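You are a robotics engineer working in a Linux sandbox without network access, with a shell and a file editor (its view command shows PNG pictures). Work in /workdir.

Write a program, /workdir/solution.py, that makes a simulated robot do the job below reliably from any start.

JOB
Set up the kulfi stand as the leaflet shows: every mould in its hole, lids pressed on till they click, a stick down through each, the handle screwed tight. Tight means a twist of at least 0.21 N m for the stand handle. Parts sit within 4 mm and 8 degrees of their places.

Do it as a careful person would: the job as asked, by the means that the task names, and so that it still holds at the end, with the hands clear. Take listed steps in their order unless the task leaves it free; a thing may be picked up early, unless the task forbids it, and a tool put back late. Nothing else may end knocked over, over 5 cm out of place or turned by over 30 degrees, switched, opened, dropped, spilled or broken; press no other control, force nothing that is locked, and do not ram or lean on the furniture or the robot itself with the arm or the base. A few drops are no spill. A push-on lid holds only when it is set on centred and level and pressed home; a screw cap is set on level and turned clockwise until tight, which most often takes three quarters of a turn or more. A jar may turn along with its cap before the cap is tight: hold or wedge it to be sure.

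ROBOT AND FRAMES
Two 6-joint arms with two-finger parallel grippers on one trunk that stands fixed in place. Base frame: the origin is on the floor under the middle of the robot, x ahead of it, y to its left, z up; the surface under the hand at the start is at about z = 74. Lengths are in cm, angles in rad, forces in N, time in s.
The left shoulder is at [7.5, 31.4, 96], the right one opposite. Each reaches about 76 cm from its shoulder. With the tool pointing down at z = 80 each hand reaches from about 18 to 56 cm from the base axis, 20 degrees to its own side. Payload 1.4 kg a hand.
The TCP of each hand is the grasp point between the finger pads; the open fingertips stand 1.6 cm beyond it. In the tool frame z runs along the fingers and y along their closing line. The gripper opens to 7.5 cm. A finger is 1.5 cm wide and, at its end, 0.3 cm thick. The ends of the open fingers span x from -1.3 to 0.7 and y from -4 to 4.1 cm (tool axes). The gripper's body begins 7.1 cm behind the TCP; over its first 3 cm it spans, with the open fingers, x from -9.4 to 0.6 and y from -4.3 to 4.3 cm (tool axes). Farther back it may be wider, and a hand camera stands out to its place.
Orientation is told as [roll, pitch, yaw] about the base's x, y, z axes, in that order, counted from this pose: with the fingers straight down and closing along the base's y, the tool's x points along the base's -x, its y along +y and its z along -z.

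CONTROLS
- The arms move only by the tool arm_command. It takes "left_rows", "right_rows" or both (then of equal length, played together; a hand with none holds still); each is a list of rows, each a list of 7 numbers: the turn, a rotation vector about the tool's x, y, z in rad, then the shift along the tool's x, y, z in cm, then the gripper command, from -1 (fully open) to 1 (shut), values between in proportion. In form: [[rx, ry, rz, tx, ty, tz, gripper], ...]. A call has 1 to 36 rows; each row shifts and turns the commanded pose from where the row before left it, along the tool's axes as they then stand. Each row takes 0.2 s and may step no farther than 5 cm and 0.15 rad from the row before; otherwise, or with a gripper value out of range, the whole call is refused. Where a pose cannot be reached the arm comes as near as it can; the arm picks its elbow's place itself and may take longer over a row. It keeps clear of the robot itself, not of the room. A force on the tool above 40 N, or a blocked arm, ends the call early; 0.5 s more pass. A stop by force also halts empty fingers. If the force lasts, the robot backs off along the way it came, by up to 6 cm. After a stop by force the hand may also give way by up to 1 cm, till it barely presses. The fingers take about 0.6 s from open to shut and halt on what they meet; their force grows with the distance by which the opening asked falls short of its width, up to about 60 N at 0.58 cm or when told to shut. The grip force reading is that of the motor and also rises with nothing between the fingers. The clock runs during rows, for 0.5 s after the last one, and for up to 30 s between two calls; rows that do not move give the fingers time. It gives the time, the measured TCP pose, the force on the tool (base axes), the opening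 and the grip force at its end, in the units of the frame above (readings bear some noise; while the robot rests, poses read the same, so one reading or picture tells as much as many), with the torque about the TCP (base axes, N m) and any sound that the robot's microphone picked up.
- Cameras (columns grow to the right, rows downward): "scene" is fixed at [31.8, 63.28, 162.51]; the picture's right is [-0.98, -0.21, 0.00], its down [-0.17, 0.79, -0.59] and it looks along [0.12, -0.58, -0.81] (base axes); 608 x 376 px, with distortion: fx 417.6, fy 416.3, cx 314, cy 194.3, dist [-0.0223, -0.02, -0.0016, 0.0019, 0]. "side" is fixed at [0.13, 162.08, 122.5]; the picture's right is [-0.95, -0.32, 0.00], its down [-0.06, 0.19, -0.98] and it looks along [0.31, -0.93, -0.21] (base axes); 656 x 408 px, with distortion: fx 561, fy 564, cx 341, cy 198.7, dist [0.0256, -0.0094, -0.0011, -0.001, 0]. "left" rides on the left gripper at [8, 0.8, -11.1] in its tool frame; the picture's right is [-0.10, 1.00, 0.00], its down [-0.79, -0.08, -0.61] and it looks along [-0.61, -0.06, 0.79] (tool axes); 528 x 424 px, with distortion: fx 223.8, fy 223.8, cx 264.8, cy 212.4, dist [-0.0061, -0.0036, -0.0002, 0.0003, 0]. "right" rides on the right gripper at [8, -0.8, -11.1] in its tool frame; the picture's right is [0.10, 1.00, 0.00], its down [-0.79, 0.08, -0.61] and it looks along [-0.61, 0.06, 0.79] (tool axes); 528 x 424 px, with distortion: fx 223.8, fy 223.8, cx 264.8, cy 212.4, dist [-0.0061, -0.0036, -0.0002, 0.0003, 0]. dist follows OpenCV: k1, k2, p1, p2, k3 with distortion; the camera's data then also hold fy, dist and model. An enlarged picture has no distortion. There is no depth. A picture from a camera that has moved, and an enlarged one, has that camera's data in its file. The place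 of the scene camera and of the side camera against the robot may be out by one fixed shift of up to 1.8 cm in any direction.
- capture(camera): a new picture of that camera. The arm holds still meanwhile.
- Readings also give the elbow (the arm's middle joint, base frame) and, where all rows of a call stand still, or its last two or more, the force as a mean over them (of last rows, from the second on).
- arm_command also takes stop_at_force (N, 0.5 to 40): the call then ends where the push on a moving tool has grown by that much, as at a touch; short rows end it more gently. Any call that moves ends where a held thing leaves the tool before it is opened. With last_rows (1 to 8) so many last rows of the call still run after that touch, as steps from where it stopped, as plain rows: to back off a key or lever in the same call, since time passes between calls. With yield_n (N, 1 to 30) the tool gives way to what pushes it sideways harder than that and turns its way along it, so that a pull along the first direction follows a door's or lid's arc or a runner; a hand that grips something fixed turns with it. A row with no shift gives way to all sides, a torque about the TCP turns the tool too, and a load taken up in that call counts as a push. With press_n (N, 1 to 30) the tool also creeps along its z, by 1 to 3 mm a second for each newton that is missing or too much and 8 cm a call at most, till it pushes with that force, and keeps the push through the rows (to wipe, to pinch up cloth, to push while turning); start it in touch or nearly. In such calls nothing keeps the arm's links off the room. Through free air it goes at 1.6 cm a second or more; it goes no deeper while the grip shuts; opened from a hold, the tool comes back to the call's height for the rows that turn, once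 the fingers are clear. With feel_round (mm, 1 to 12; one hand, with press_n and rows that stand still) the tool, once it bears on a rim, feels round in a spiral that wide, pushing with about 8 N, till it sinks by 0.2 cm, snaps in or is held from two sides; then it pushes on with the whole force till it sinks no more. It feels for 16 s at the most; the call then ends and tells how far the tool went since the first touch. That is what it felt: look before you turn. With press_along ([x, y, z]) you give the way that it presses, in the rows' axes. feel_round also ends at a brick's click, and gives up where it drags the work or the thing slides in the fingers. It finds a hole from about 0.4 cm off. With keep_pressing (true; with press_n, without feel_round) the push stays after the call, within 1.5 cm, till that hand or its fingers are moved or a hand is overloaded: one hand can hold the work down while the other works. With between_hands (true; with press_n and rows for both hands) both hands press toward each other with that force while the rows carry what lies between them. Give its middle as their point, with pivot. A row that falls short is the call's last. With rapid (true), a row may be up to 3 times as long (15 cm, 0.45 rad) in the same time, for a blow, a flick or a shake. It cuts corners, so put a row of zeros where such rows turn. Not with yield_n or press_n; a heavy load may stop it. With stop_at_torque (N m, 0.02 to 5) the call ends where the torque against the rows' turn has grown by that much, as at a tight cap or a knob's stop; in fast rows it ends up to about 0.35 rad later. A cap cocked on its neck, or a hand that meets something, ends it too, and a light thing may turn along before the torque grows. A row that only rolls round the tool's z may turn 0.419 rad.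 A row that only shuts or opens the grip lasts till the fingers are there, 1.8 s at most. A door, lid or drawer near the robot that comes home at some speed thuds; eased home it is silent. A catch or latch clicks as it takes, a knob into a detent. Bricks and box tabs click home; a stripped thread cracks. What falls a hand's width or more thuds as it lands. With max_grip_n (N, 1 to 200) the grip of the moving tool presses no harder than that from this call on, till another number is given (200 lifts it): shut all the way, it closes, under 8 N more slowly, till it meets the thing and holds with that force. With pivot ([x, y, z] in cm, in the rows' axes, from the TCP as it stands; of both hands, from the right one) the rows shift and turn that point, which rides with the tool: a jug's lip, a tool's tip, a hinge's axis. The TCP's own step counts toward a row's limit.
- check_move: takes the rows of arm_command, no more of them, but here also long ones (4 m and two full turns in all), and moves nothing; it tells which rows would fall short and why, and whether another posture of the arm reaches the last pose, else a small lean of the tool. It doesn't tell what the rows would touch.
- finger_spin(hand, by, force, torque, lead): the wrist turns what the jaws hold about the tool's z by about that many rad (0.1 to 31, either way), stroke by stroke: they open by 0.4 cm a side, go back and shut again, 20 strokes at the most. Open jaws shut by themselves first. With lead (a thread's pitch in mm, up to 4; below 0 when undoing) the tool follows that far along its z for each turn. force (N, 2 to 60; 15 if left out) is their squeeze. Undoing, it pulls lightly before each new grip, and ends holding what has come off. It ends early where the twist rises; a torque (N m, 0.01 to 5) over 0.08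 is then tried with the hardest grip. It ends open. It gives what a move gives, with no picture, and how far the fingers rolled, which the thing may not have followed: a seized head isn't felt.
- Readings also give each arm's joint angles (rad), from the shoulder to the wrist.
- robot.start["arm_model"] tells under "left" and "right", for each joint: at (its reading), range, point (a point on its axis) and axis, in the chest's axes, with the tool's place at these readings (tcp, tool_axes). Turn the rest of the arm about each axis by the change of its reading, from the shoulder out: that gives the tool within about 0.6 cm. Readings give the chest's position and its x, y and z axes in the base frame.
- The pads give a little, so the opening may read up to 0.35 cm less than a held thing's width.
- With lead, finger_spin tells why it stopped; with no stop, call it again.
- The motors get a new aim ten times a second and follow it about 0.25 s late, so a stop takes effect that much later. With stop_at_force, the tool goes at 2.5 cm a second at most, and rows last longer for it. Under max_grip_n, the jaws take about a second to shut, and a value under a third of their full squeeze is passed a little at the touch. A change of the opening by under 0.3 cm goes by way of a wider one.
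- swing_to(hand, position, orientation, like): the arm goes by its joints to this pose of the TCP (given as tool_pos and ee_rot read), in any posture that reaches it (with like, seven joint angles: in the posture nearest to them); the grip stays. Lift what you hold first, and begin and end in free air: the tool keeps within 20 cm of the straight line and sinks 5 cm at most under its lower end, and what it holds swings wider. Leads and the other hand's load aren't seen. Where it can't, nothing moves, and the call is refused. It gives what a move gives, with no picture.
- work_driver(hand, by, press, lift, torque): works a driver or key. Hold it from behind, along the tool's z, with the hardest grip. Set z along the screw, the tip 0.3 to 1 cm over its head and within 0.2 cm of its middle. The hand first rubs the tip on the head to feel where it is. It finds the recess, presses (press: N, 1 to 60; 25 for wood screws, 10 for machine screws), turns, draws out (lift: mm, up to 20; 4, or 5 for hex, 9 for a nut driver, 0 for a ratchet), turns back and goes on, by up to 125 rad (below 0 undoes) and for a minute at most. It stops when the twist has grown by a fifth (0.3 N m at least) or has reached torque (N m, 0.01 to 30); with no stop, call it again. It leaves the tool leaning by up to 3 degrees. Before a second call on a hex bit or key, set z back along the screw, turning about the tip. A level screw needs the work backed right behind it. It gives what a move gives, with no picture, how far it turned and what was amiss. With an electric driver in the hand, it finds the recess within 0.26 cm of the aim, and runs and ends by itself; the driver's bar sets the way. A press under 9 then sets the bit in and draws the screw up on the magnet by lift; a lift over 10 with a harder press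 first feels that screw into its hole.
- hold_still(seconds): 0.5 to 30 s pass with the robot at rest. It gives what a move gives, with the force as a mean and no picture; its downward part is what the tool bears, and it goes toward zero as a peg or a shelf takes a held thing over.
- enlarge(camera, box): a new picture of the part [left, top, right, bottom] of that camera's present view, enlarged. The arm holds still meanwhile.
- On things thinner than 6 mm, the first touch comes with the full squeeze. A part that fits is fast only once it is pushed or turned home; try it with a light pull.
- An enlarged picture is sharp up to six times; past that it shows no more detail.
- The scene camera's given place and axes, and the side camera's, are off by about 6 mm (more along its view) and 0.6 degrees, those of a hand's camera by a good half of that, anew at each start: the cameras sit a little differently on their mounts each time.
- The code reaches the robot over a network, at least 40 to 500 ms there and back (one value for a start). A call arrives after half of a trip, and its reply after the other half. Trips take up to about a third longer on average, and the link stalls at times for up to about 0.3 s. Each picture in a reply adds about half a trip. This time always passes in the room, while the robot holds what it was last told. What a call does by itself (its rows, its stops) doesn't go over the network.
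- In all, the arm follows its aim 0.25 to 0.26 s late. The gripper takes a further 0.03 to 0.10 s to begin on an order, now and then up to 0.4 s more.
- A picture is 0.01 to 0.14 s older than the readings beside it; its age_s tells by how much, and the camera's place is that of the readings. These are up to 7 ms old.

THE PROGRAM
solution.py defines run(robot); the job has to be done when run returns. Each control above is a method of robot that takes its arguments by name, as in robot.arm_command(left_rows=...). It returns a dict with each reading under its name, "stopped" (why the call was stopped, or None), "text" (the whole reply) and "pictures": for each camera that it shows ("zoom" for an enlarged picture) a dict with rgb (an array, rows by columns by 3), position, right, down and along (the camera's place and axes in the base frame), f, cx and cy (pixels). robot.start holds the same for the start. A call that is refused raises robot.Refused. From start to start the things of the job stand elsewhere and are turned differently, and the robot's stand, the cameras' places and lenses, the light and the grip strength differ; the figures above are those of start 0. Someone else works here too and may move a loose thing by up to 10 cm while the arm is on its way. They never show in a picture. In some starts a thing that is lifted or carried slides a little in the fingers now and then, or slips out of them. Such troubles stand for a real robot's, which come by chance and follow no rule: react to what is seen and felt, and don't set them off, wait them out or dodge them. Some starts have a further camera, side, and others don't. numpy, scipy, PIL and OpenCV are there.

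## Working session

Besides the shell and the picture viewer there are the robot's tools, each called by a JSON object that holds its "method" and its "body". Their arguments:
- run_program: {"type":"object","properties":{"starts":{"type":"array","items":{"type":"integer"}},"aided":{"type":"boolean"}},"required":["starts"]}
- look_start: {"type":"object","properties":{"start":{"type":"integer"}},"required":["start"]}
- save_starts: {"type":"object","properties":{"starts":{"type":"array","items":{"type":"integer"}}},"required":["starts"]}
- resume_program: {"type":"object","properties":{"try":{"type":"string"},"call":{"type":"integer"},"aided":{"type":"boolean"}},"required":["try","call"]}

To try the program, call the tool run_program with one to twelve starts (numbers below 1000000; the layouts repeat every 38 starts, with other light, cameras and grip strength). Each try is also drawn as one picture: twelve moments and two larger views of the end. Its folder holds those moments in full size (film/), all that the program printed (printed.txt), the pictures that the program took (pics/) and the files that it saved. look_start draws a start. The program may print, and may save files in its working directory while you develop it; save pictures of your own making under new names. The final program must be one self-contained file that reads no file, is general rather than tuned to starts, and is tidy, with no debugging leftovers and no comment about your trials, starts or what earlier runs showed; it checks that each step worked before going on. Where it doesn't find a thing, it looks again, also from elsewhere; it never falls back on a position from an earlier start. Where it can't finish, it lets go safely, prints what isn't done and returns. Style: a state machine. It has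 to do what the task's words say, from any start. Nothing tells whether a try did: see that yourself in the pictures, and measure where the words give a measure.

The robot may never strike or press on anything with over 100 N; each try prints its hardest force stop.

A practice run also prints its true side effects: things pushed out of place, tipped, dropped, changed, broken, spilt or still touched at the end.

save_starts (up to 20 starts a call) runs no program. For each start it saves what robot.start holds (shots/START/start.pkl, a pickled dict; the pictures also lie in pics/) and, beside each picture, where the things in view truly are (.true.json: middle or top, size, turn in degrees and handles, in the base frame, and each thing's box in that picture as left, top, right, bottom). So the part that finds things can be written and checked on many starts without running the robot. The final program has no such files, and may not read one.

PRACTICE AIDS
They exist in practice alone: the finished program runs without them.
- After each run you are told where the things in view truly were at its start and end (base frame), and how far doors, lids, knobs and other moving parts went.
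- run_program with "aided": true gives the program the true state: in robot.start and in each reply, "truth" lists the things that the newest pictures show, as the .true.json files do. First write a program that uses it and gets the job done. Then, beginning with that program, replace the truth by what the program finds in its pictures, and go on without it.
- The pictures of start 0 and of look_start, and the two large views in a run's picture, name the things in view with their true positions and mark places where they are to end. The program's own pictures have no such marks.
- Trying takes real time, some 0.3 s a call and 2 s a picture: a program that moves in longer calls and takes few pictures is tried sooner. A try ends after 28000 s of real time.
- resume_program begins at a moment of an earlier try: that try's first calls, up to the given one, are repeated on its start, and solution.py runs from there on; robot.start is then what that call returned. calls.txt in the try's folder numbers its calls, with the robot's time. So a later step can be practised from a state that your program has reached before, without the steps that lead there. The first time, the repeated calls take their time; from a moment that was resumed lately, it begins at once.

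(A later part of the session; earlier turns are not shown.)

```bash
cd /workdir; cat src/e_world.py src/f_eyes.py
```

```text
# ---------------------------------------------------------------- what stands where

SEEN, FAIR, FAINT = 0.5, 0.42, 0.33  # how well the pictures must bear a thing out
Guess = namedtuple("Guess", "shift rise lean slide", defaults=[0.0] * 4)


class World:
    """The things' poses and the arms' errors, with their joint uncertainty."""

    def __init__(self, hands):
        self.hands, self.bodies = hands, []
        self.cov = np.zeros((0, 0))
        for hand in hands:
            self.enrol(hand, Hand.DOUBT)

    def enrol(self, member, doubt):
        size = len(self.cov)
        member.slot = np.arange(size, size + len(doubt))
        self.cov = np.pad(self.cov, (0, len(doubt)))
        self.forget(member.slot, doubt)

    def forget(self, slot, doubt):
        self.cov[slot, :] = self.cov[:, slot] = 0
        self.cov[slot, slot] = np.square(doubt)

    def add(self, body, doubt):
        self.bodies.append(body)
        self.enrol(body, doubt)
        return body

    def drop(self, body):
        self.bodies = [other for other in self.bodies if other is not body]

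    def snapshot(self):
        return (self.cov.copy(), [hand.errors.copy() for hand in self.hands],
                [(body, body.pose, body.in_hand) for body in self.bodies])

    def restore(self, snapshot):
        cov, errors, bodies = snapshot
        self.cov, self.bodies = cov.copy(), [body for body, _, _ in bodies]
        for body, pose, in_hand in bodies:
            body.pose, body.in_hand = pose, in_hand
        for hand, error in zip(self.hands, errors):
            hand.errors = error.copy()
            hand.read(hand.reading)

    def loosen(self, bodies, shift=0.0, spin=0.0, lean=0.0, rise=0.0, pivot=None):
        """Allows that these bodies have moved, all as one."""
        pivot = bodies[0].p if pivot is None else pivot
        effect = np.zeros((len(self.cov), 6))
        for body in bodies:
            effect[body.slot] = np.eye(6)
            effect[body.slot[:3], 3:] = np.cross(np.eye(3), body.p - pivot).T
        effect *= [shift, shift, rise, lean, lean, spin]
        self.cov += effect @ effect.T

    def of_kind(self, kind):
        return [body for body in self.bodies if body.kind == kind]

    def one(self, kind):
        return self.of_kind(kind)[0]

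    def blockers(self):
        return [body for body in self.bodies if body.shape.solids] + [b for h in self.hands for b in h.bodies()]

    def floor_at(self, points):
        """The height of the table, a tray or the mounted plate under these points."""
        level = np.full(np.shape(points)[:-1], TABLE)
        for body in self.bodies:
            across = body.pose.local(points)[..., :2]
            if body.kind in TRAY_SIZES:
                level[np.abs(across).max(-1) < TRAY_SIZES[body.kind]] = TABLE + TRAY_HEIGHT
            elif body.kind == "plate" and body.mouth:
                level[np.linalg.norm(across, axis=-1) < RIM_RADIUS] = body.p[2] + PLATE_TOP
        return level

    def clearance(self, points, ignore):
        """How near these points come to the things."""
        near = [body for body in self.bodies if body not in ignore and length(flat(body.p - points[0])) < 32]
        return min([(body.pose.local(points) @ faces[:, :3].T + faces[:, 3]).max(1).min()
                    for body in near for faces in body.shape.faces], default=np.inf)

    def aim(self, views):
        for view in views:
            view.pose = view.eye.camera()[0]

    def pictures(self, hands, points=None):
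        """New pictures; what has moved since the last ones is a little less sure."""
        for hand in self.hands:
            remainder = hand.slot[20:]
            if hand.travelled > 6:
                hand.errors[20:] = 0
                self.forget(remainder, Hand.DOUBT[20:])
                self.cov[hand.slot, hand.slot] += (0.01 * Hand.DOUBT) ** 2
            elif hand.travelled:
                self.cov[remainder, remainder] += (0.5 * Hand.DOUBT[20:]) ** 2
            hand.travelled = 0.0
            hand.read(hand.reading)
        for body in self.bodies:
            self.cov[body.slot[:2], body.slot[:2]] += 0.004 ** 2
        return [hand.picture(points) for hand in hands]

    def correct(self, step):
        for body in self.bodies:
            body.nudge(step[body.slot])
            if body.holder:
                body.in_hand = body.holder.frame().inverse() @ body.pose
        for hand in self.hands:
            hand.errors = hand.errors + step[hand.slot]
            hand.read(hand.reading)

    def pin(self, view, body, place):
        """Takes in that the body shows on the line of sight to this place."""
        camera, effect = view.eye.camera()
        ray = place - camera.p
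        across = np.eye(3)[:2] - np.outer(ray[:2] / ray[2], UP)
        H = np.zeros((2, len(self.cov)))
        H[:, body.slot[:3]] = across
        H[:, view.eye.slot] = -across @ (effect[:3] + np.cross(effect[3:].T, ray).T)
        gain = self.cov @ H.T @ np.linalg.inv(H @ self.cov @ H.T + np.eye(2) * (0.008 * length(ray)) ** 2)
        self.cov = self.cov - gain @ H @ self.cov
        self.correct(gain @ across @ (place - body.p))

    def fit(self, views, bodies=None, rounds=(3.0, 2.0, 1.2, 0.6, 0.3, 0.0), blockers=None):
        """Brings the things and the arms' errors in line with the edges in these pictures."""
        bodies = self.bodies if bodies is None else bodies
        known, change = np.linalg.inv(self.cov), np.zeros(len(self.cov))
        for sigmas in rounds:
            cameras = {hand: hand.camera() for hand in self.hands}
            self.aim(views)
            solids = self.blockers() if blockers is None else blockers
            seen, pull = np.zeros_like(known), np.zeros(len(known))
            for view in views:
                marks = view.marks(bodies, solids)
                if not len(marks.uv):
                    continue
                J = self.sensitivity(view, marks, cameras)
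                grain = 0.5 + 0.015 * view.per_cm(marks.points)
                reach = np.clip(sigmas * np.sqrt(np.sum(J @ self.cov * J, 1)), 3 * grain, 24)
                offset, clarity = view.offsets(marks, reach)
                weight = marks.weight * clarity / (1 + (3 * offset / reach) ** 2) / (reach / 1.5) ** 2
                seen += J.T @ (J * weight[:, None])
                pull += J.T @ (weight * offset)
            step = np.linalg.solve(known + seen, pull - known @ change)
            change += step
            self.correct(step)
        self.cov = np.linalg.inv(known + seen)
        self.cov = (self.cov + self.cov.T) / 2
        self.judge(views, bodies)

    def follow(self, views, body, pivot, guesses):
        """Fits the pictures under each guess of how this body has strayed, and keeps the best."""
        before, results = self.snapshot(), []
        for guess in guesses:
            self.restore(before)
            body.pose = body.pose.moved(-guess.slide * body.pose.axis)
            self.loosen([body], shift=guess.shift, rise=guess.rise, lean=guess.lean, pivot=pivot)
            self.fit(views)
            log('      guess', tuple(guess), round(body.support, 3), body.p)
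            handicap = 0.0 if not results else 0.04 if body.support > SEEN else 0.15
            results.append((body.support - handicap, self.snapshot()))
            if body.support > 0.75:
                break
        self.restore(max(results, key=lambda result: result[0])[1])
        self.judge(views, self.bodies)

    def sensitivity(self, view, marks, cameras):
        """How each mark moves across its edge with each unknown."""
        slope = np.stack([np.sum((view.pixels(marks.points + 0.01 * e) - marks.uv) * marks.normal, 1) * 100
                          for e in np.eye(3)], 1)

        def rigid(rows, pivot):
            return np.c_[slope[rows], np.cross(marks.points[rows] - pivot, slope[rows])]

        J = np.zeros((len(slope), len(self.cov)))
        camera, effect = cameras[view.eye]
        J[:, view.eye.slot] = -rigid(slice(None), camera.p) @ effect
        for body in set(marks.owner):
            rows = np.flatnonzero(marks.owner == body)
            J[np.ix_(rows, body.slot)] = rigid(rows, body.p)
            if body.holder:
                camera, effect = cameras[body.holder]
                J[np.ix_(rows, body.holder.slot)] += rigid(rows, camera.p) @ effect
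        return J

    def judge(self, views, bodies):
        """Notes for each body how much of it should show, and how well the pictures bear it out."""
        self.aim(views)
        blockers, total = self.blockers(), {body: np.zeros(2) for body in bodies}
        for view in views:
            marks = view.marks(bodies, blockers)
            if len(marks.uv):
                any_ground = np.array([[bool(b.holder or b.mouth and b.kind == "stick")] for b in marks.owner])
                plain = marks._replace(look=marks.look * ~any_ground)
                agreement = np.maximum(view.agreement(marks, marks.uv, 1.0), view.agreement(plain, marks.uv, 1.0))
                for body in set(marks.owner):
                    rows = marks.owner == body
                    total[body] += [marks.weight[rows] @ agreement[rows], marks.weight[rows].sum()]
        for body, (agreed, weight) in total.items():
            body.support, body.shown = agreed / max(weight, 1e-6), weight

    def candidates(self, view, figure, centre, radius, spins=(0.0,), z=None, allowed=None, coarse=1.0, ignore=()):
        """Poses within radius of centre at which a figure, a list of (kind, pose), may stand; the best first."""
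        self.aim([view])
        blockers = [b for b in self.blockers() if b.holder or b.kind != figure[0][0] and b not in ignore]
        steps, tile = np.arange(-5, 6) * 0.3 * coarse, 3.0 * coarse
        offsets = np.arange(-np.ceil(radius / tile), np.ceil(radius / tile) + 1) * tile
        raised, found = figure[0][1].carry(SHAPES[figure[0][0]].middle), []
        for middle in flat(centre) + grid(offsets, offsets, [0.0]):
            middle[2] = self.floor_at(middle) if z is None else z
            places = middle + grid(steps, steps, [0.0])
            places = places[np.linalg.norm(flat(places - centre), axis=1) <= radius]
            places = places[allowed(places)] if allowed else places
            if not len(places) or not view.inside(view.pixels(middle + raised)):
                continue
            for spin in spins:
                pose = Pose(middle, turn_by(UP * spin))
                bodies = [Body(kind, pose @ place) for kind, place in figure]
                scores = view.rate(bodies, places - middle, blockers, 1.5 * coarse)
                found.append((float(scores.max()), Pose(places[scores.argmax()], pose.R)))
        found.sort(key=lambda item: -item[0])
        apart = []
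        for score, pose in found:
            if all(length(flat(pose.p - other.p)) > 2.0 or pose.R[0] @ other.R[0] < 0 for _, other in apart):
                apart.append((score, pose))
        return apart
# ---------------------------------------------------------------- finding things

RIGHT_TRAY, LEFT_TRAY, MIDDLE = np.array([[47.0, -21.0, TABLE], [44.0, 31.0, TABLE], [50.0, 6.0, TABLE]])
LOOKOUTS = {
    "right": [((30, -23, 98), 24, 0), ((38, -14, 95), 20, -20), ((36, -30, 92), 30, 35), ((40, -8, 93), 22, 10)],
    "left": [((28, 31, 100), 24, 0), ((36, 20, 98), 25, 25), ((36, 38, 98), 32, -30), ((38, 16, 94), 22, -10)],
}


def doubt_of(kind, shift):
    lean = 0.025 if kind == "stick" else 0.002
    return [shift, shift, 0.03, lean, lean, 0.08]


def occupied(world, kind, place, but=None):
    return any(body is not but and not body.holder and body.kind not in TRAY_SIZES
               and length(flat(body.p - place)) < max(TRAITS[kind].radius + TRAITS[body.kind].radius - 0.8, 2.0)
               for body in world.bodies)


def black_knob(view):
    """A test of places: does a black knob show above them?"""
    limit = 0.3 * np.percentile(view.channels[..., 0], 85)
    spots = UP * np.linspace(KNOB_FOOT + 0.2, HANDLE_TOP, 5)[:, None, None]
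    return lambda places: np.median(view.sample(view.channels, view.pixels(places + spots))[..., 0], 0) < limit


def discover(world, view, kind, centre, radius, **options):
    """Adds the things of a kind that this picture shows and that are not known yet."""
    traits = TRAITS[kind]
    if len(world.of_kind(kind)) == traits.count:
        return
    found = world.candidates(view, [(kind, Pose())], centre, radius, traits.spins, **options)
    camera = view.pose
    for score, pose in found[:14]:
        if score < 0.35 or len(world.of_kind(kind)) == traits.count:
            break
        place = view.eye.camera()[0].carry(camera.local(pose.p))
        if traits.radius and occupied(world, kind, place):
            continue
        before = world.snapshot()
        body = world.add(Body(kind, pose), doubt_of(kind, 20.0))
        world.pin(view, body, place)
        world.fit([view], [body])
        log('   try', kind, round(score,2), pose.p, '->', body.p, round(body.support,2), round(body.shown))
        if body.support < SEEN:
            world.restore(before)


def sighting(world, wide, views, kind, centre, likely):
    """The score and pose of the missing part, upright or fallen, that best explains edges which nothing else does."""
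    for view in (wide, *views):
        view.mute(view.marks(world.bodies, world.blockers(), spacing=1.0))
    rests = [(Pose(), TRAITS[kind].spins, 1.0)]
    if kind in SLOPES:
        rests += [(lying(kind, slope), np.radians(np.arange(0, 360, 7 if kind == "stick" else 12)), 1.4)
                  for slope in (None, 0.6, 1.1)]
    trials = [(pose, None) for pose in likely]
    for rest, spins, coarse in rests:
        found = world.candidates(wide, [(kind, rest)], centre, 13.0, spins, coarse=coarse)
        log('   cand', ' '.join('%.2f%s' % (s, p.p[:2].round(0)) for s, p in found[:6]))
        trials += [((pose @ rest).moved(UP * rise), (pose @ rest).p) for score, pose in found[:4] if score > 0.2
                   for rise in (0.0, 1.3, 2.6)]
    before, sightings = world.snapshot(), [(0.0, None)]
    for pose, seen_at in trials:
        body = world.add(Body(kind, pose), [0.15] * 3 + [0.01] * 3 if seen_at is None else [20, 20, 0.4] + [0.01] * 3)
        if seen_at is not None:
            world.pin(wide, body, seen_at)
        world.loosen([body], spin=0.08, lean=0.1, pivot=body.point(body.shape.top / 2))
        world.fit(views, [body], rounds=(3.0, 3.0, 2.0, 2.0, 1.2, 0.6, 0.3, 0.0))
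        near, far = (view.rate([body], np.zeros((1, 3)), world.blockers(), 1.0)[0] for view in views)
        log('   again', kind, pose.p, '->', body.point(body.shape.top / 2), body.pose.axis, '%.2f %.2f %.2f' % (near, far, near + 0.3 * far))
        sightings.append((near + 0.3 * far, body.pose))
        world.restore(before)
    return sightings


def recognise(world, view, body, radius):
    """Ties an arm's picture to a known thing that shows within radius of where it should."""
    for score, pose in world.candidates(view, [(body.kind, Pose())], body.p, radius, z=body.p[2])[:1]:
        log('   recognise', body.kind, round(score,2), pose.p, body.p)
        if score > 0.4:
            world.pin(view, body, pose.p)


def mean_support(bodies):
    return sum(body.support * body.shown for body in bodies) / max(sum(body.shown for body in bodies), 1e-6)


def regain(world, views, group, radius):
    """Finds a group of things again that has been shifted or turned as a whole."""
    origin = Pose(group[0].p)
    figure = [(body.kind, origin.inverse() @ body.pose) for body in group]
    spins = np.radians(np.arange(-30, 30, 6)) if len(group) > 1 else [0.0]
    for score, pose in world.candidates(views[0], figure, origin.p, radius, spins, z=origin.p[2], ignore=group)[:3]:
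        before = world.snapshot()
        for body, (_, place) in zip(group, figure):
            body.pose = pose @ place
        world.loosen(group, shift=0.3, spin=0.05)
        world.fit(views)
        log('   regain', round(score, 2), pose.p, turn_of(pose.R), mean_support(group))
        if mean_support(group) > SEEN:
            return True
        world.restore(before)
    return False


def take_stock(world, view):
    """Drops the things that this picture disproves, and adds those that it shows."""
    if world.bodies:
        world.fit([view])
    for body in [b for b in world.bodies if b.kind not in TRAY_SIZES]:
        if body.shown > 12 and body.support < SEEN:
            world.follow([view], body, body.p, [Guess(), Guess(shift=0.8)])
            log('   weak', body.kind, body.p, body.support, body.shown)
            if body.support < 0.25:
                world.drop(body)
    if view.eye.side == "right":
        discover(world, view, "lid", RIGHT_TRAY, 26, z=TABLE + TRAY_HEIGHT)
        discover(world, view, "plate", RIGHT_TRAY, 20, z=TABLE + TRAY_HEIGHT)
        discover(world, view, "wide tray", RIGHT_TRAY, 10, z=TABLE, coarse=2.5)
    else:
        discover(world, view, "narrow tray", LEFT_TRAY, 10, z=TABLE, coarse=2.5)
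        for tray in world.of_kind("narrow tray"):
            discover(world, view, "mould", tray.p, 15)
            discover(world, view, "stick", tray.pose.carry(RACK_AT), RACK[1] - 0.5,
                     allowed=lambda places: np.abs(tray.pose.local(places)[:, 0] - RACK_AT[0]) < 0.3)
    discover(world, view, "stand", MIDDLE, 15, z=TABLE)
    discover(world, view, "handle", RIGHT_TRAY, 24, allowed=black_knob(view))


def measure_jaws(world, view):
    """Finds where the fingertips truly are against the hand's camera."""
    hand = view.eye
    first = hand.robot.start["pictures"][hand.side]
    view = View({**first, "rgb": np.maximum(view.rgb, first["rgb"])}, hand)
    before = world.snapshot()
    jaws = world.add(Body("open jaws", hand.frame()), [0.3] * 3 + [0.006] * 3)
    jaws.holder, jaws.in_hand = hand, Pose()
    world.fit([view], [jaws], rounds=(3.0, 2.0, 1.2, 0.8, 0.5, 0.3, 0.0, 0.0), blockers=[])
    hand.tips = hand.tips @ jaws.in_hand
    log('jaws', hand.side, jaws.in_hand.p, np.degrees(turn_of(jaws.in_hand.R)), jaws.support)
    world.restore(before)


def go_near(world, hand, point, pitch, turn):
    """Goes to a lookout, or a little nearer or farther if the arm has no room for it."""
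    frames = [hand.stance(np.add(point, [out, 0, 0]), np.radians(pitch), np.radians(turn)) for out in (0, 2, -2, 4, -4)]
    hand.opening = OPEN
    travel(world, hand, next(filter(hand.reaches, frames), frames[0]))


def survey(world, hand, first_time):
    for number, (point, pitch, turn) in enumerate(LOOKOUTS[hand.side]):
        go_near(world, hand, point, pitch, turn)
        view, = world.pictures([hand])
        if first_time and number == 0:
            measure_jaws(world, view)
            for stand in world.of_kind("stand"):
                recognise(world, view, stand, 9.0)
                for lid in sorted(world.of_kind("lid"), key=lambda lid: length(lid.p - stand.p)):
                    recognise(world, view, lid, 2.5)
        take_stock(world, view)
        log(hand.side, number, ' '.join('%s:%.2f' % (b.kind[:3], b.support) for b in world.bodies if b.shown > 5))
    go_near(world, hand, *LOOKOUTS[hand.side][0])
```

```bash
cd /workdir; cat src/g_moves.py
```

```text
# ---------------------------------------------------------------- handling

# height: of the fingertips on a standing part; middle and bite: where a fallen one is held, and how far past its axis.
Grasp = namedtuple("Grasp", "height middle bite width opening release force lift")
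GRASPS = {
    "stand": Grasp(5.9, 6.7, 0.8, 0.8, 3.0, 3.0, 40, 3.6),
    "plate": Grasp(0.62, 1.25, 0.65, 2.4, 4.6, 4.6, 40, 3.0),
    "mould": Grasp(6.7, 7.7, 0.9, 4.4, 6.2, 5.6, 20, 2.0),
    "lid": Grasp(0.4, 1.0, 0.6, 5.0, 6.4, 5.8, 30, 2.0),
    "stick": Grasp(10.6, 9.0, 0.15, 0.55, 2.4, 2.4, 20, 3.8),
    "handle": Grasp(7.3, 8.5, 0.9, 2.9, 5.0, 5.0, 40, 3.2),
}


def hand_points(hand, opening):
    """Points on the outside and the lower edges of both fingers, the palm and the camera, in the hand's frame."""
    depth, across, side, outward = grid(np.arange(0, 8.5, 0.6), np.linspace(0, 1, 9), [-1, 1], [0, 0.5, 1]).T
    x = (0.6 + 0.09 * depth) * (1 - across) - (0.5 + 1.08 * depth) * across
    y = side * (opening / 2 + outward * np.interp(depth, [0, 3, 8.2], [0.25, 0.68, 2.7]))
    palm = grid(np.arange(-9.4, 1.0, 0.8), np.arange(-4.5, 5.0, 0.9), [-8.2])
    wrist = grid([-9.4, 1.2], np.arange(-4.5, 5.0, 1.5), np.arange(-20, -9, 1.5))
    camera = hand.tips.inverse().carry(grid(*[np.linspace(-2.6, 2.6, 5)] * 2, [-3.0, 0.3]))
    return np.r_[np.c_[x, y, -depth][(outward == 1) | (across % 1 == 0)], palm, wrist, camera]


def room_for(world, points, ignore):
    """How much room these points have; the fingertips may just touch what the things stand on."""
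    return min(world.clearance(points, ignore), (points[:, 2] - world.floor_at(points)).min() + 0.5)


def roomiest(world, hand, options, opening, ignore, lift):
    """Of these pairs of a cost and a frame, the frame that leaves the hand most room and is in reach also when lifted."""
    points = hand_points(hand, opening)
    rated = [(cost - min(room_for(world, frame.carry(points), ignore), 1.0), frame) for cost, frame in options]
    for cost, frame in sorted(rated, key=lambda option: option[0]):
        if hand.reaches(frame, frame.moved(UP * lift)):
            log('   stance', round(cost, 2), hand.joints(frame), round(room_for(world, frame.carry(points), ignore), 2))
            return frame
    raise Trouble(f"the {hand.side} hand cannot reach {options[0][1].p.round(1)}")


def pitches_for(hand, *points):
    """The least leans at which the fingers reach all these points."""
    pitches = [pitch for pitch in np.radians(np.arange(14, 48, 3))
               if hand.reaches(*(hand.stance(point + unit(flat(point - hand.foot)), pitch) for point in points))]
    return pitches[:7:2]


def skyline(world, hand, way):
    """How high the fingertips must be in these frames to pass, even with a load that has slid down in them."""
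    corners = np.concatenate([body.pose.carry(solid) for body in world.bodies if body is not hand.load
                              for solid in body.shape.solids] + [np.zeros((1, 3))])
    outline, heights = hand_points(hand, max(hand.width, hand.opening))[::3], []
    for frame in way:
        points = np.r_[outline @ frame.R.T, drum(0, 0, 6.0)]
        if hand.load:
            pose, top, radius = Pose(R=frame.R) @ hand.load.in_hand, hand.load.shape.top, TRAITS[hand.load.kind].radius
            slide = top - 0.5 - hand.load.in_hand.inverse().p[2]
            points = np.r_[points, pose.carry(np.r_[drum(-slide, top, radius), drum(-slide, top, radius / 2)])]
        near = cdist(points[:, :2] + frame.p[:2], corners[:, :2]) < 2.9
        tops = np.where(near, np.maximum(corners[:, 2], TABLE + TRAY_HEIGHT), TABLE + TRAY_HEIGHT).max(1)
        heights.append((tops - points[:, 2]).max() + 1.5)
    return np.array(heights)


def travel(world, hand, frame):
    """Goes to the frame by the arm's joints, in an arch over all that stands between."""
    hand.lead = np.zeros(6)
    way = [hand.frame(q) for q in np.linspace(hand.q, hand.joints(hand.within_reach(frame)), 25)]
    levels = np.maximum(skyline(world, hand, way), [other.p[2] for other in way])
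    corners, stride = [0], int(np.clip(9 / np.abs(hand.joints(way[-1]) - hand.q).max(), 3, 24))
    while corners[-1] < len(way) - 1:
        ahead = np.arange(1, len(way) - corners[-1])
        slopes = (levels[corners[-1] + ahead] - levels[corners[-1]]) / ahead + 1e-6 * ahead
        reach = min(1 + np.argmax(slopes), stride)
        levels[corners[-1] + reach] = levels[corners[-1]] + reach * slopes.max()
        corners.append(corners[-1] + reach)
    frames = [Pose(at_height(way[i].p, levels[i]), way[i].R) for i in corners]
    frames = frames[int(levels[0] < way[0].p[2] + 0.1):] + [frame] * int(levels[-1] > frame.p[2] + 0.1)
    steps = [2.0 if other is frame else 3.5 for other in frames]
    hand.go(*map(hand.within_reach, frames), rest=2, step=steps, turn=0.14)


def look_from(world, hand, point, back, height, pitch, asides):
    """Puts the open hand where its camera sees this point, from the first side that it reaches."""
    hand.opening = OPEN
    for aside in np.radians(asides):
        azimuth = bearing(point - hand.foot) + aside
        place = at_height(point - back * heading(azimuth), height)
        frame = hand.stance(place, np.radians(pitch), azimuth - bearing(place - hand.foot))
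        if hand.reaches(frame):
            travel(world, hand, frame)
            return True
    return False


def park(world, hand):
    hand.opening = 0.0 if hand.load else OPEN
    travel(world, hand, hand.stance(hand.foot * [0, 1.1, 0] + [26, 0, 100], np.radians(24)))


def frame_for(hand, R, place, axis=UP):
    """The hand's frame, near orientation R, that has its load's foot at this place and its axis this way."""
    R = turn_onto(R @ hand.load.in_hand.axis, axis) @ R
    return Pose(place - R @ hand.load.in_hand.p, R)


def hold_on(part, roll, lean, flip):
    """A frame astride a fallen part: rolled round its axis from straight above, and at the angle lean to that axis."""
    grasp, down = GRASPS[part.kind], bearing(-UP @ part.pose.R)
    R = part.pose.R @ turn_by(UP * (down + roll)) @ turn_by([0, -lean, 0]) @ TOOL_DOWN @ turn_by(UP * flip)
    return Pose(part.point(grasp.middle) + grasp.bite * R[:, 2], R)


def rights(kind, hold):
    """Whether the arm can bring a part upright in this hold."""
    _, lean, flip = hold
    return lean < np.radians(73) and not (flip and kind == "stick")


def best_hold(world, part):
    """The hand, the part's pose and the hold with which a fallen part is best taken up; None if no hand gets at it."""
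    poses = [part.pose] + [part.pose @ Pose(UP * STICK_TOP, TOOL_DOWN)] * (part.kind == "stick")
    leans = [15, 30, 45] + [55, 62, 70, 90, 105, 120] * (part.kind in SLOPES)
    options = []
    for pose in poses:
        for hold in np.radians(grid(np.arange(-180, 180, 12), leans, [0, 180])):
            frame = hold_on(Body(part.kind, pose), *hold)
            cost = hold[1] + 2 * abs(frame.R[2, 1]) - 2 * rights(part.kind, hold) + 0.05 * hold[2]
            options += [(cost + 0.02 * length(frame.p - hand.foot), hand, pose, hold, frame) for hand in world.hands
                        if frame.axis[2] < -0.7 and frame.p[1] * np.sign(hand.foot[1]) > -18]
    for least in (0.6, 0.25):
        for _, hand, pose, hold, frame in sorted(options, key=lambda option: option[0]):
            points = frame.carry(hand_points(hand, GRASPS[part.kind].opening))
            if world.clearance(np.r_[points, points + UP * 3], [part]) > least and room_for(world, points, [part]) > 0.25 \
                    and hand.reaches(frame, frame.moved(UP * 5)):
                return hand, pose, hold
    return None


def berth(world, hand, upright):
    """A free place for the load, upright or else lying nearer and turned, and the hand's frame there."""
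    load, options, R = hand.load, [], hand.frame().R
    for spot in grid(np.arange(34, 55, 2.5), np.sign(hand.foot[1]) * np.arange(-7, 42, 2.5), [0.0]):
        spot[2] = world.floor_at(spot)
        space = min(world.clearance(spot + UP * grid([0.5, 4.0]), [load]) - TRAITS[load.kind].radius, 5.0)
        for angle in np.radians(np.arange(-180, 180, 15)) if spot[2] < TABLE + 2 and space > 1.0 else ():
            pose = Pose(spot, turn_by(UP * (bearing(spot - hand.foot) + angle)))
            if upright:
                cost, near = 0.5 * abs(angle) + 0.02 * length(spot - load.p), pose.R @ TOOL_DOWN
            else:
                pose, cost = pose @ lying(load.kind), abs(abs(angle) - 1.9) + 0.06 * length(spot - hand.foot)
                near = turn_by(UP * (bearing(pose.axis) - bearing(load.pose.axis))) @ R
            options.append((cost - 0.15 * space, pose, near))
    points = hand_points(hand, GRASPS[load.kind].release)
    for _, pose, near in sorted(options, key=lambda option: option[0]):
        frame, outline = frame_for(hand, near, pose.p, pose.axis), Body(load.kind, pose).box(0.8)
        there = frame.carry(points)
        if not np.ptp(world.floor_at(outline)) and world.clearance(np.r_[there, outline], [load]) > 0.8 \
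                and room_for(world, there, [load]) > 0.2 and hand.reaches(frame, frame.moved(UP * 6)):
            return pose, frame
    raise Trouble(f"there is no room to set the {load.kind} down")


def take_hold(world, hand, body):
    """Shuts the fingers on the body and notes how it sits in them."""
    grasp = GRASPS[body.kind]
    hand.grip(0.0, grasp.force)
    log('   grip', body.kind, hand.width, hand.reply[hand.side + '_grip_force'])
    if abs(hand.width - grasp.width + 0.1) > min(0.42, grasp.width / 2):
        hand.grip(grasp.opening)
        raise Trouble(f"the fingers did not close on the {body.kind} as they should")
    in_hand = hand.frame().inverse() @ body.pose
    body.in_hand = in_hand.moved([0, -in_hand.carry(UP * grasp.height)[1], 0])
    body.holder, hand.load, hand.held_width = hand, body, hand.width
    hand.read(hand.reading)
    world.forget(body.slot, [0.02] * 3 + [0.002, 0.002, 0.05])
    world.loosen([body], shift=0.12, rise=0.1, lean=0.025, pivot=hand.frame().p)


def let_go(world, hand, pose):
    """Opens the fingers and draws them clear of the load, which should come to rest at this pose."""
    body = hand.load
    body.holder = body.in_hand = hand.load = None
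    hand.grip(GRASPS[body.kind].release)
    body.pose = pose
    world.forget(body.slot, doubt_of(body.kind, 0.15))
    if body.kind in ("stand", "plate"):
        hand.lead = np.zeros(6)
    withdraw(hand, max(body.box()[:, 2].max() - hand.frame().p[2], 0.0) + 2.5)


def withdraw(hand, height):
    hand.go(hand.within_reach(hand.frame().moved(UP * height)), step=1.5, rest=1)


def slides(load, leeway):
    """Guesses of how a load sits in the fingers: nearly as it did, far from that, or slid down in them."""
    hold = load.shape.top - load.in_hand.inverse().p[2]
    return [Guess(leeway, leeway, 0.2 * leeway), Guess(0.6, 0.6, 0.12)] + [
        Guess(0.25, 0.35, 0.05, slide) for slide in np.arange(0.8, hold + 0.3, 0.8)]
```

```bash
cd /workdir; sed -n 1,260p src/h_job.py
```

```text
# ---------------------------------------------------------------- the job

# In the leaflet's order: the part that has the mouths, where they are, how deep the part goes, how true the aim must be.
Fit = namedtuple("Fit", "base mouths depth within")
FITS = {
    "plate": Fit("stand", [UP * STUD_TOP], STUD_TOP - COLLAR_TOP, 0.06),
    "mould": Fit("plate", HOLES + UP * PLATE_TOP, COLLAR_TOP + PLATE_TOP - DISH_FLOOR, 0.2),
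    "lid": Fit("mould", [UP * MOULD_TOP], LID_SEAT, 0.1),
    "stick": Fit("lid", [UP * LID_TOP], MOULD_TOP - LID_SEAT + LID_TOP - MOULD_FLOOR, 0.1),
    "handle": Fit("stand", [UP * STUD_TOP], THREAD_START, 0.06),
}
PATIENCE = 8
SEARCH_PLACES = grid([35.0, 52.0], [-30.0, -12.0, 6.0, 24.0, 42.0], [TABLE])
WOUND_BACK, MOST_STROKES = 1.8, 22
TWIST_AIM, TWIST_ENOUGH = 0.45, 0.32


class Mouth(namedtuple("Mouth", "kind base number")):
    """Where a part of this kind enters its base."""

    @property
    def p(self):
        return self.base.pose.carry(FITS[self.kind].mouths[self.number])

    @property
    def seat(self):
        return self.p - UP * FITS[self.kind].depth

    def miss(self, part):
        """How far to the side the part's axis passes."""
        return length(part.pose.local(self.p)[:2])

    def holds(self, part, level=None):
        return self.miss(part) < 0.35 and abs(part.p[2] - (level or self.seat[2])) < 0.35 and part.pose.tilt < 0.13


class Job:
    """The state machine: each state does one step, checks it and names the next."""

    def __init__(self, robot):
        self.left, self.right = Hand(robot, "left"), Hand(robot, "right")
        self.left.partner, self.right.partner = self.right, self.left
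        self.world = World([self.right, self.left])
        self.refusal = robot.Refused
        self.stand = self.watcher = None
        self.part = self.mouth = self.hand = None
        self.pitches = self.hold = self.origin = self.taken = self.frame = None
        self.failures = self.surveys = self.strokes = 0
        self.twist = 0.0

    def step(self, state):
        try:
            return getattr(self, state)()
        except (Trouble, self.refusal) as trouble:
            print(f"{state}: {trouble}")
            log('TROUBLE', state, trouble)
            self.failures += 1
            self.left.lead, self.right.lead = np.zeros((2, 6))
            if isinstance(trouble, Slip):
                self.part.holder = self.part.in_hand = self.hand.load = None
            if state == "inspect" and not isinstance(trouble, StandMoved):
                self.part.mouth = None
            if self.failures > PATIENCE:
                return "clear_off" if state == "put_back" else "report" if state == "clear_off" else "put_back"
            return "find_stand" if isinstance(trouble, StandMoved) else "recover"

    # -- what is where

    def assembly(self):
        return [self.stand] + [body for body in self.world.bodies if body.mouth]

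    def free_mouths(self, kind):
        taken = [body.mouth for body in self.assembly()]
        mouths = [Mouth(kind, base, number) for base in self.assembly() if base.kind == FITS[kind].base
                  for number in range(len(FITS[kind].mouths))]
        return [mouth for mouth in mouths if mouth not in taken]

    def due(self):
        """The kind of part that is to be handled next."""
        return next((kind for kind in FITS if self.free_mouths(kind)), None) if self.stand else "stand"

    def waiting(self, kind):
        return [body for body in self.world.of_kind(kind) if not body.mouth]

    def cruise(self):
        """How high the fingertips must be to bring the present part over the stand."""
        return max(body.point(body.shape.top)[2] for body in self.assembly()) + self.part.shape.top + 1.0

    def depth(self):
        """How deep the load is put in; a stick that is held too low down slides the last stretch by itself."""
        full, hold = FITS[self.part.kind].depth, self.part.in_hand.inverse().p[2]
        return hold - 4.0 if self.part.kind == "stick" and hold < full + 0.5 else full

    def clicked(self):
        return any("snap" in sound or "click" in sound for hand in self.world.hands for sound in hand.sounds)

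    def onward(self):
        """The state that takes the present load further."""
        if not self.stand:
            return "set_down_stand"
        return "aim" if self.hold is None or self.part.kind == "stick" and rights("stick", self.hold) else "set_down"

    def work_place(self):
        """Between the trays and near their front edge, where both hands reach all holes."""
        corners = [self.world.one(kind).pose.carry(TRAY_SIZES[kind] * np.array([-1, side, 0]))
                   for kind, side in (("wide tray", 1), ("narrow tray", -1))]
        return np.array([np.clip(min(c[0] for c in corners) + 8.0, 37.0, 40.0), np.mean(corners, 0)[1] - 0.8, TABLE])

    # -- looking

    def watch(self, hand):
        """Puts the idle hand where its camera sees the stand from the side."""
        if self.watcher is not hand:
            asides = np.array([15, 25, 35, 45]) * -np.sign(hand.foot[1])
            if not look_from(self.world, hand, self.stand.p, 22.0, 96.0, 40, asides):
                raise Trouble(f"the {hand.side} hand finds no place to watch from")
            self.watcher = hand

    def look(self, hands, points, pivot, guesses, group=(), least=FAINT):
        """New pictures, in which the present part, and the group of things if given, must show."""
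        world = self.world
        views = world.pictures(hands, points)
        before = world.snapshot()
        world.follow(views, self.part, pivot, guesses)
        log('   look', [h.side for h in hands], self.part.kind, '%.2f group %.2f' % (self.part.support, mean_support(group)), ' '.join('%s:%.2f' % (b.kind[:3], b.support) for b in self.world.bodies if b.shown > 8))
        if group and mean_support(group) < FAIR:
            world.restore(before)
            raise StandMoved("the stand is not where it was")
        if self.part.support < least:
            world.restore(before)
            raise Trouble(f"the {self.part.kind} is not where it should be")

    def look_at_stand(self, mouth, pivot, guesses):
        """Pictures of a mouth from both hands, in which the stand and the present part must show."""
        world, group = self.world, self.assembly()
        world.loosen(group, shift=0.05, spin=0.01)
        if mouth.kind in ("lid", "stick"):
            pile = [body for body in group if length(flat(body.p - mouth.p)) < 2]
            world.loosen(pile, shift=0.03, lean=0.005)
        points = np.r_[mouth.p + drum(-4.0, 1.0, 5.5), self.part.box(0.7)]
        self.look([self.hand, self.hand.partner], points, pivot, guesses, group)

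    # -- the steps of the job

    def survey(self):
        self.surveys += 1
        for hand in (self.right, self.left):
            survey(self.world, hand, self.surveys == 1)
        for kind in (*TRAY_SIZES, "stand"):
            if not self.world.of_kind(kind):
                raise Trouble(f"the {kind} does not show")
        return "choose"

    def choose(self):
        """Picks the next part, its hand and its mouth; a part that has strayed comes first."""
        kind, hands = self.due(), self.world.hands
        if kind is None:
            return "reach_knob"
        if not self.waiting(kind):
            self.part, self.mouth = Body(kind, Pose(self.stand.p)), None
            return "search"
        starts = [self.stand.p] if kind == "stick" else [hand.foot for hand in hands]
        for part in sorted(self.waiting(kind), key=lambda body: (
                body is not self.part and not body.fallen, min(length(flat(body.p - start)) for start in starts))):
            self.part, self.hold = part, None
            if part.fallen and self.plan_fallen():
                return "pick_fallen"
            if not part.fallen and any(map(self.plan, sorted(hands, key=lambda hand: length(part.p - hand.foot)))):
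                return "pick"
        raise Trouble(f"no hand gets at a {kind}")

    def assign(self, hand):
        mouths = self.free_mouths(self.part.kind) if self.stand else []
        self.hand, self.mouth = hand, max(mouths, key=lambda mouth: length(flat(mouth.p - hand.foot)), default=None)

    def plan(self, hand):
        self.assign(hand)
        points = [self.part.point(self.part.shape.top + GRASPS[self.part.kind].lift + 2.0)]
        if self.mouth:
            points += [at_height(point, self.cruise()) for point in (self.mouth.p, (self.mouth.p + self.part.p) / 2)]
        self.pitches = pitches_for(hand, *points)
        log('choose', self.part.kind, self.part.p, hand.side, np.degrees(self.pitches))
        return bool(self.pitches)

    def plan_fallen(self):
        best = best_hold(self.world, self.part)
        if best:
            hand, self.part.pose, self.hold = best
            self.assign(hand)
            log('choose fallen', self.part.kind, self.part.p, self.part.pose.axis, hand.side, np.degrees(self.hold))
        return bool(best)

    def take_up(self, frame_now, hover, lift, guesses):
        """Looks at the part from above its hold, which frame_now gives, then takes it there and lifts it."""
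        world, hand, part = self.world, self.hand, self.part
        hand.opening, self.left.sounds, self.right.sounds = GRASPS[part.kind].opening, [], []
        travel(world, hand, frame_now().moved(UP * hover))
        self.look([hand], part.box(1.5), part.point(part.fallen * part.shape.top / 2), guesses, least=FAIR)
        self.origin, self.taken = part.pose, frame_now()
        if hand.settle(self.taken, via=[self.taken.moved(UP * hover)]) > 0.5:
            raise Trouble(f"the fingers did not get down to the {part.kind}")
        take_hold(world, hand, part)
        hand.go(self.taken.moved(UP * lift), step=1.0)
        return self.onward()

    def pick(self):
        hand, part, grasp = self.hand, self.part, GRASPS[self.part.kind]
        if self.stand:
            self.watch(hand.partner)
        options = [(0.4 * abs(turn) + 1.2 * pitch, hand.stance(part.point(grasp.height), pitch, turn))
                   for pitch, turn in grid(self.pitches, np.radians(np.arange(-50, 51, 10)))]
        R = roomiest(self.world, hand, options, grasp.opening, [part], grasp.lift + 2.5).R
        return self.take_up(lambda: Pose(part.point(grasp.height), R), part.shape.top - grasp.height + 2.0, grasp.lift,
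                            [Guess(shift=0.15), Guess(shift=0.7, lean=0.08)])

    def set_down_stand(self):
        world, hand, stand, place = self.world, self.hand, self.part, self.work_place()
        R = hand.frame().R
        hand.go(frame_for(hand, R, place + UP * GRASPS["stand"].lift), step=2.0, rest=1)
        self.look([hand], stand.box(1.0), hand.frame().p, slides(stand, 0.05))
        hand.lead = np.zeros(6)
        hand.go(frame_for(hand, R, place - UP * 0.1), step=0.4, rest=1)
        let_go(world, hand, stand.upright_at(at_height(stand.p, TABLE)))
        self.look([hand], stand.box(1.0), stand.p, [Guess(shift=0.1), Guess(shift=0.8)], least=FAIR)
        log('stand', stand.p, place)
        self.stand, self.failures = stand, 0
        return "choose"

    def aim(self):
        """Brings the load just over its mouth, upright, by what both cameras show."""
        world, hand, part, mouth = self.world, self.hand, self.part, self.mouth
        self.watch(hand.partner)
        seat, hold = mouth.p - UP * self.depth(), part.in_hand.inverse().p[2]
        options = [(0.4 * abs(turn), frame_for(hand, hand.stance(seat, 0.0, turn).R, seat))
                   for turn in np.radians(np.arange(-180, 180, 10))]
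        R = roomiest(world, hand, options, GRASPS[part.kind].release, [part, mouth.base], self.cruise() - seat[2] - hold).R
        travel(world, hand, frame_for(hand, R, mouth.p + UP * (part.shape.top - hold + 1.0)))
        for look in range(5):
            self.look_at_stand(mouth, hand.frame().p, slides(part, 0.03 if look else 0.15))
            log('   aim', part.kind, part.p - mouth.p, 'tilt %.1f' % np.degrees(part.pose.tilt), 'in hand', part.in_hand.inverse().p)
            self.frame = frame_for(hand, R, mouth.p)
            if look and mouth.miss(part) < 0.45 and part.pose.tilt < 0.03:
                hand.lower(self.frame, 0.25, FITS[part.kind].within)
                return "insert"
            hand.lower(self.frame, 1.1, 0.3)
        raise Trouble(f"the {part.kind} does not come to rest over its place")

    def insert(self):
        hand, part, depth = self.hand, self.part, self.depth()
        stages = [(1.2, 0.35, 0.3)] + [(depth + 0.4, depth - 0.45, max(0.4, depth / 9))] * int(depth > 1.2)
        for aim, least, step in stages:
            hand.go(self.frame.moved(-UP * aim), step=step, rest=1)
            log('   in', part.kind, round(aim, 2), part.p - self.mouth.p, hand.force)
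            if self.mouth.p[2] - part.p[2] < least:
                raise Trouble(f"the {part.kind} has caught on something")
        return "press_home" if part.kind == "lid" else "release"

    def press_home(self):
```

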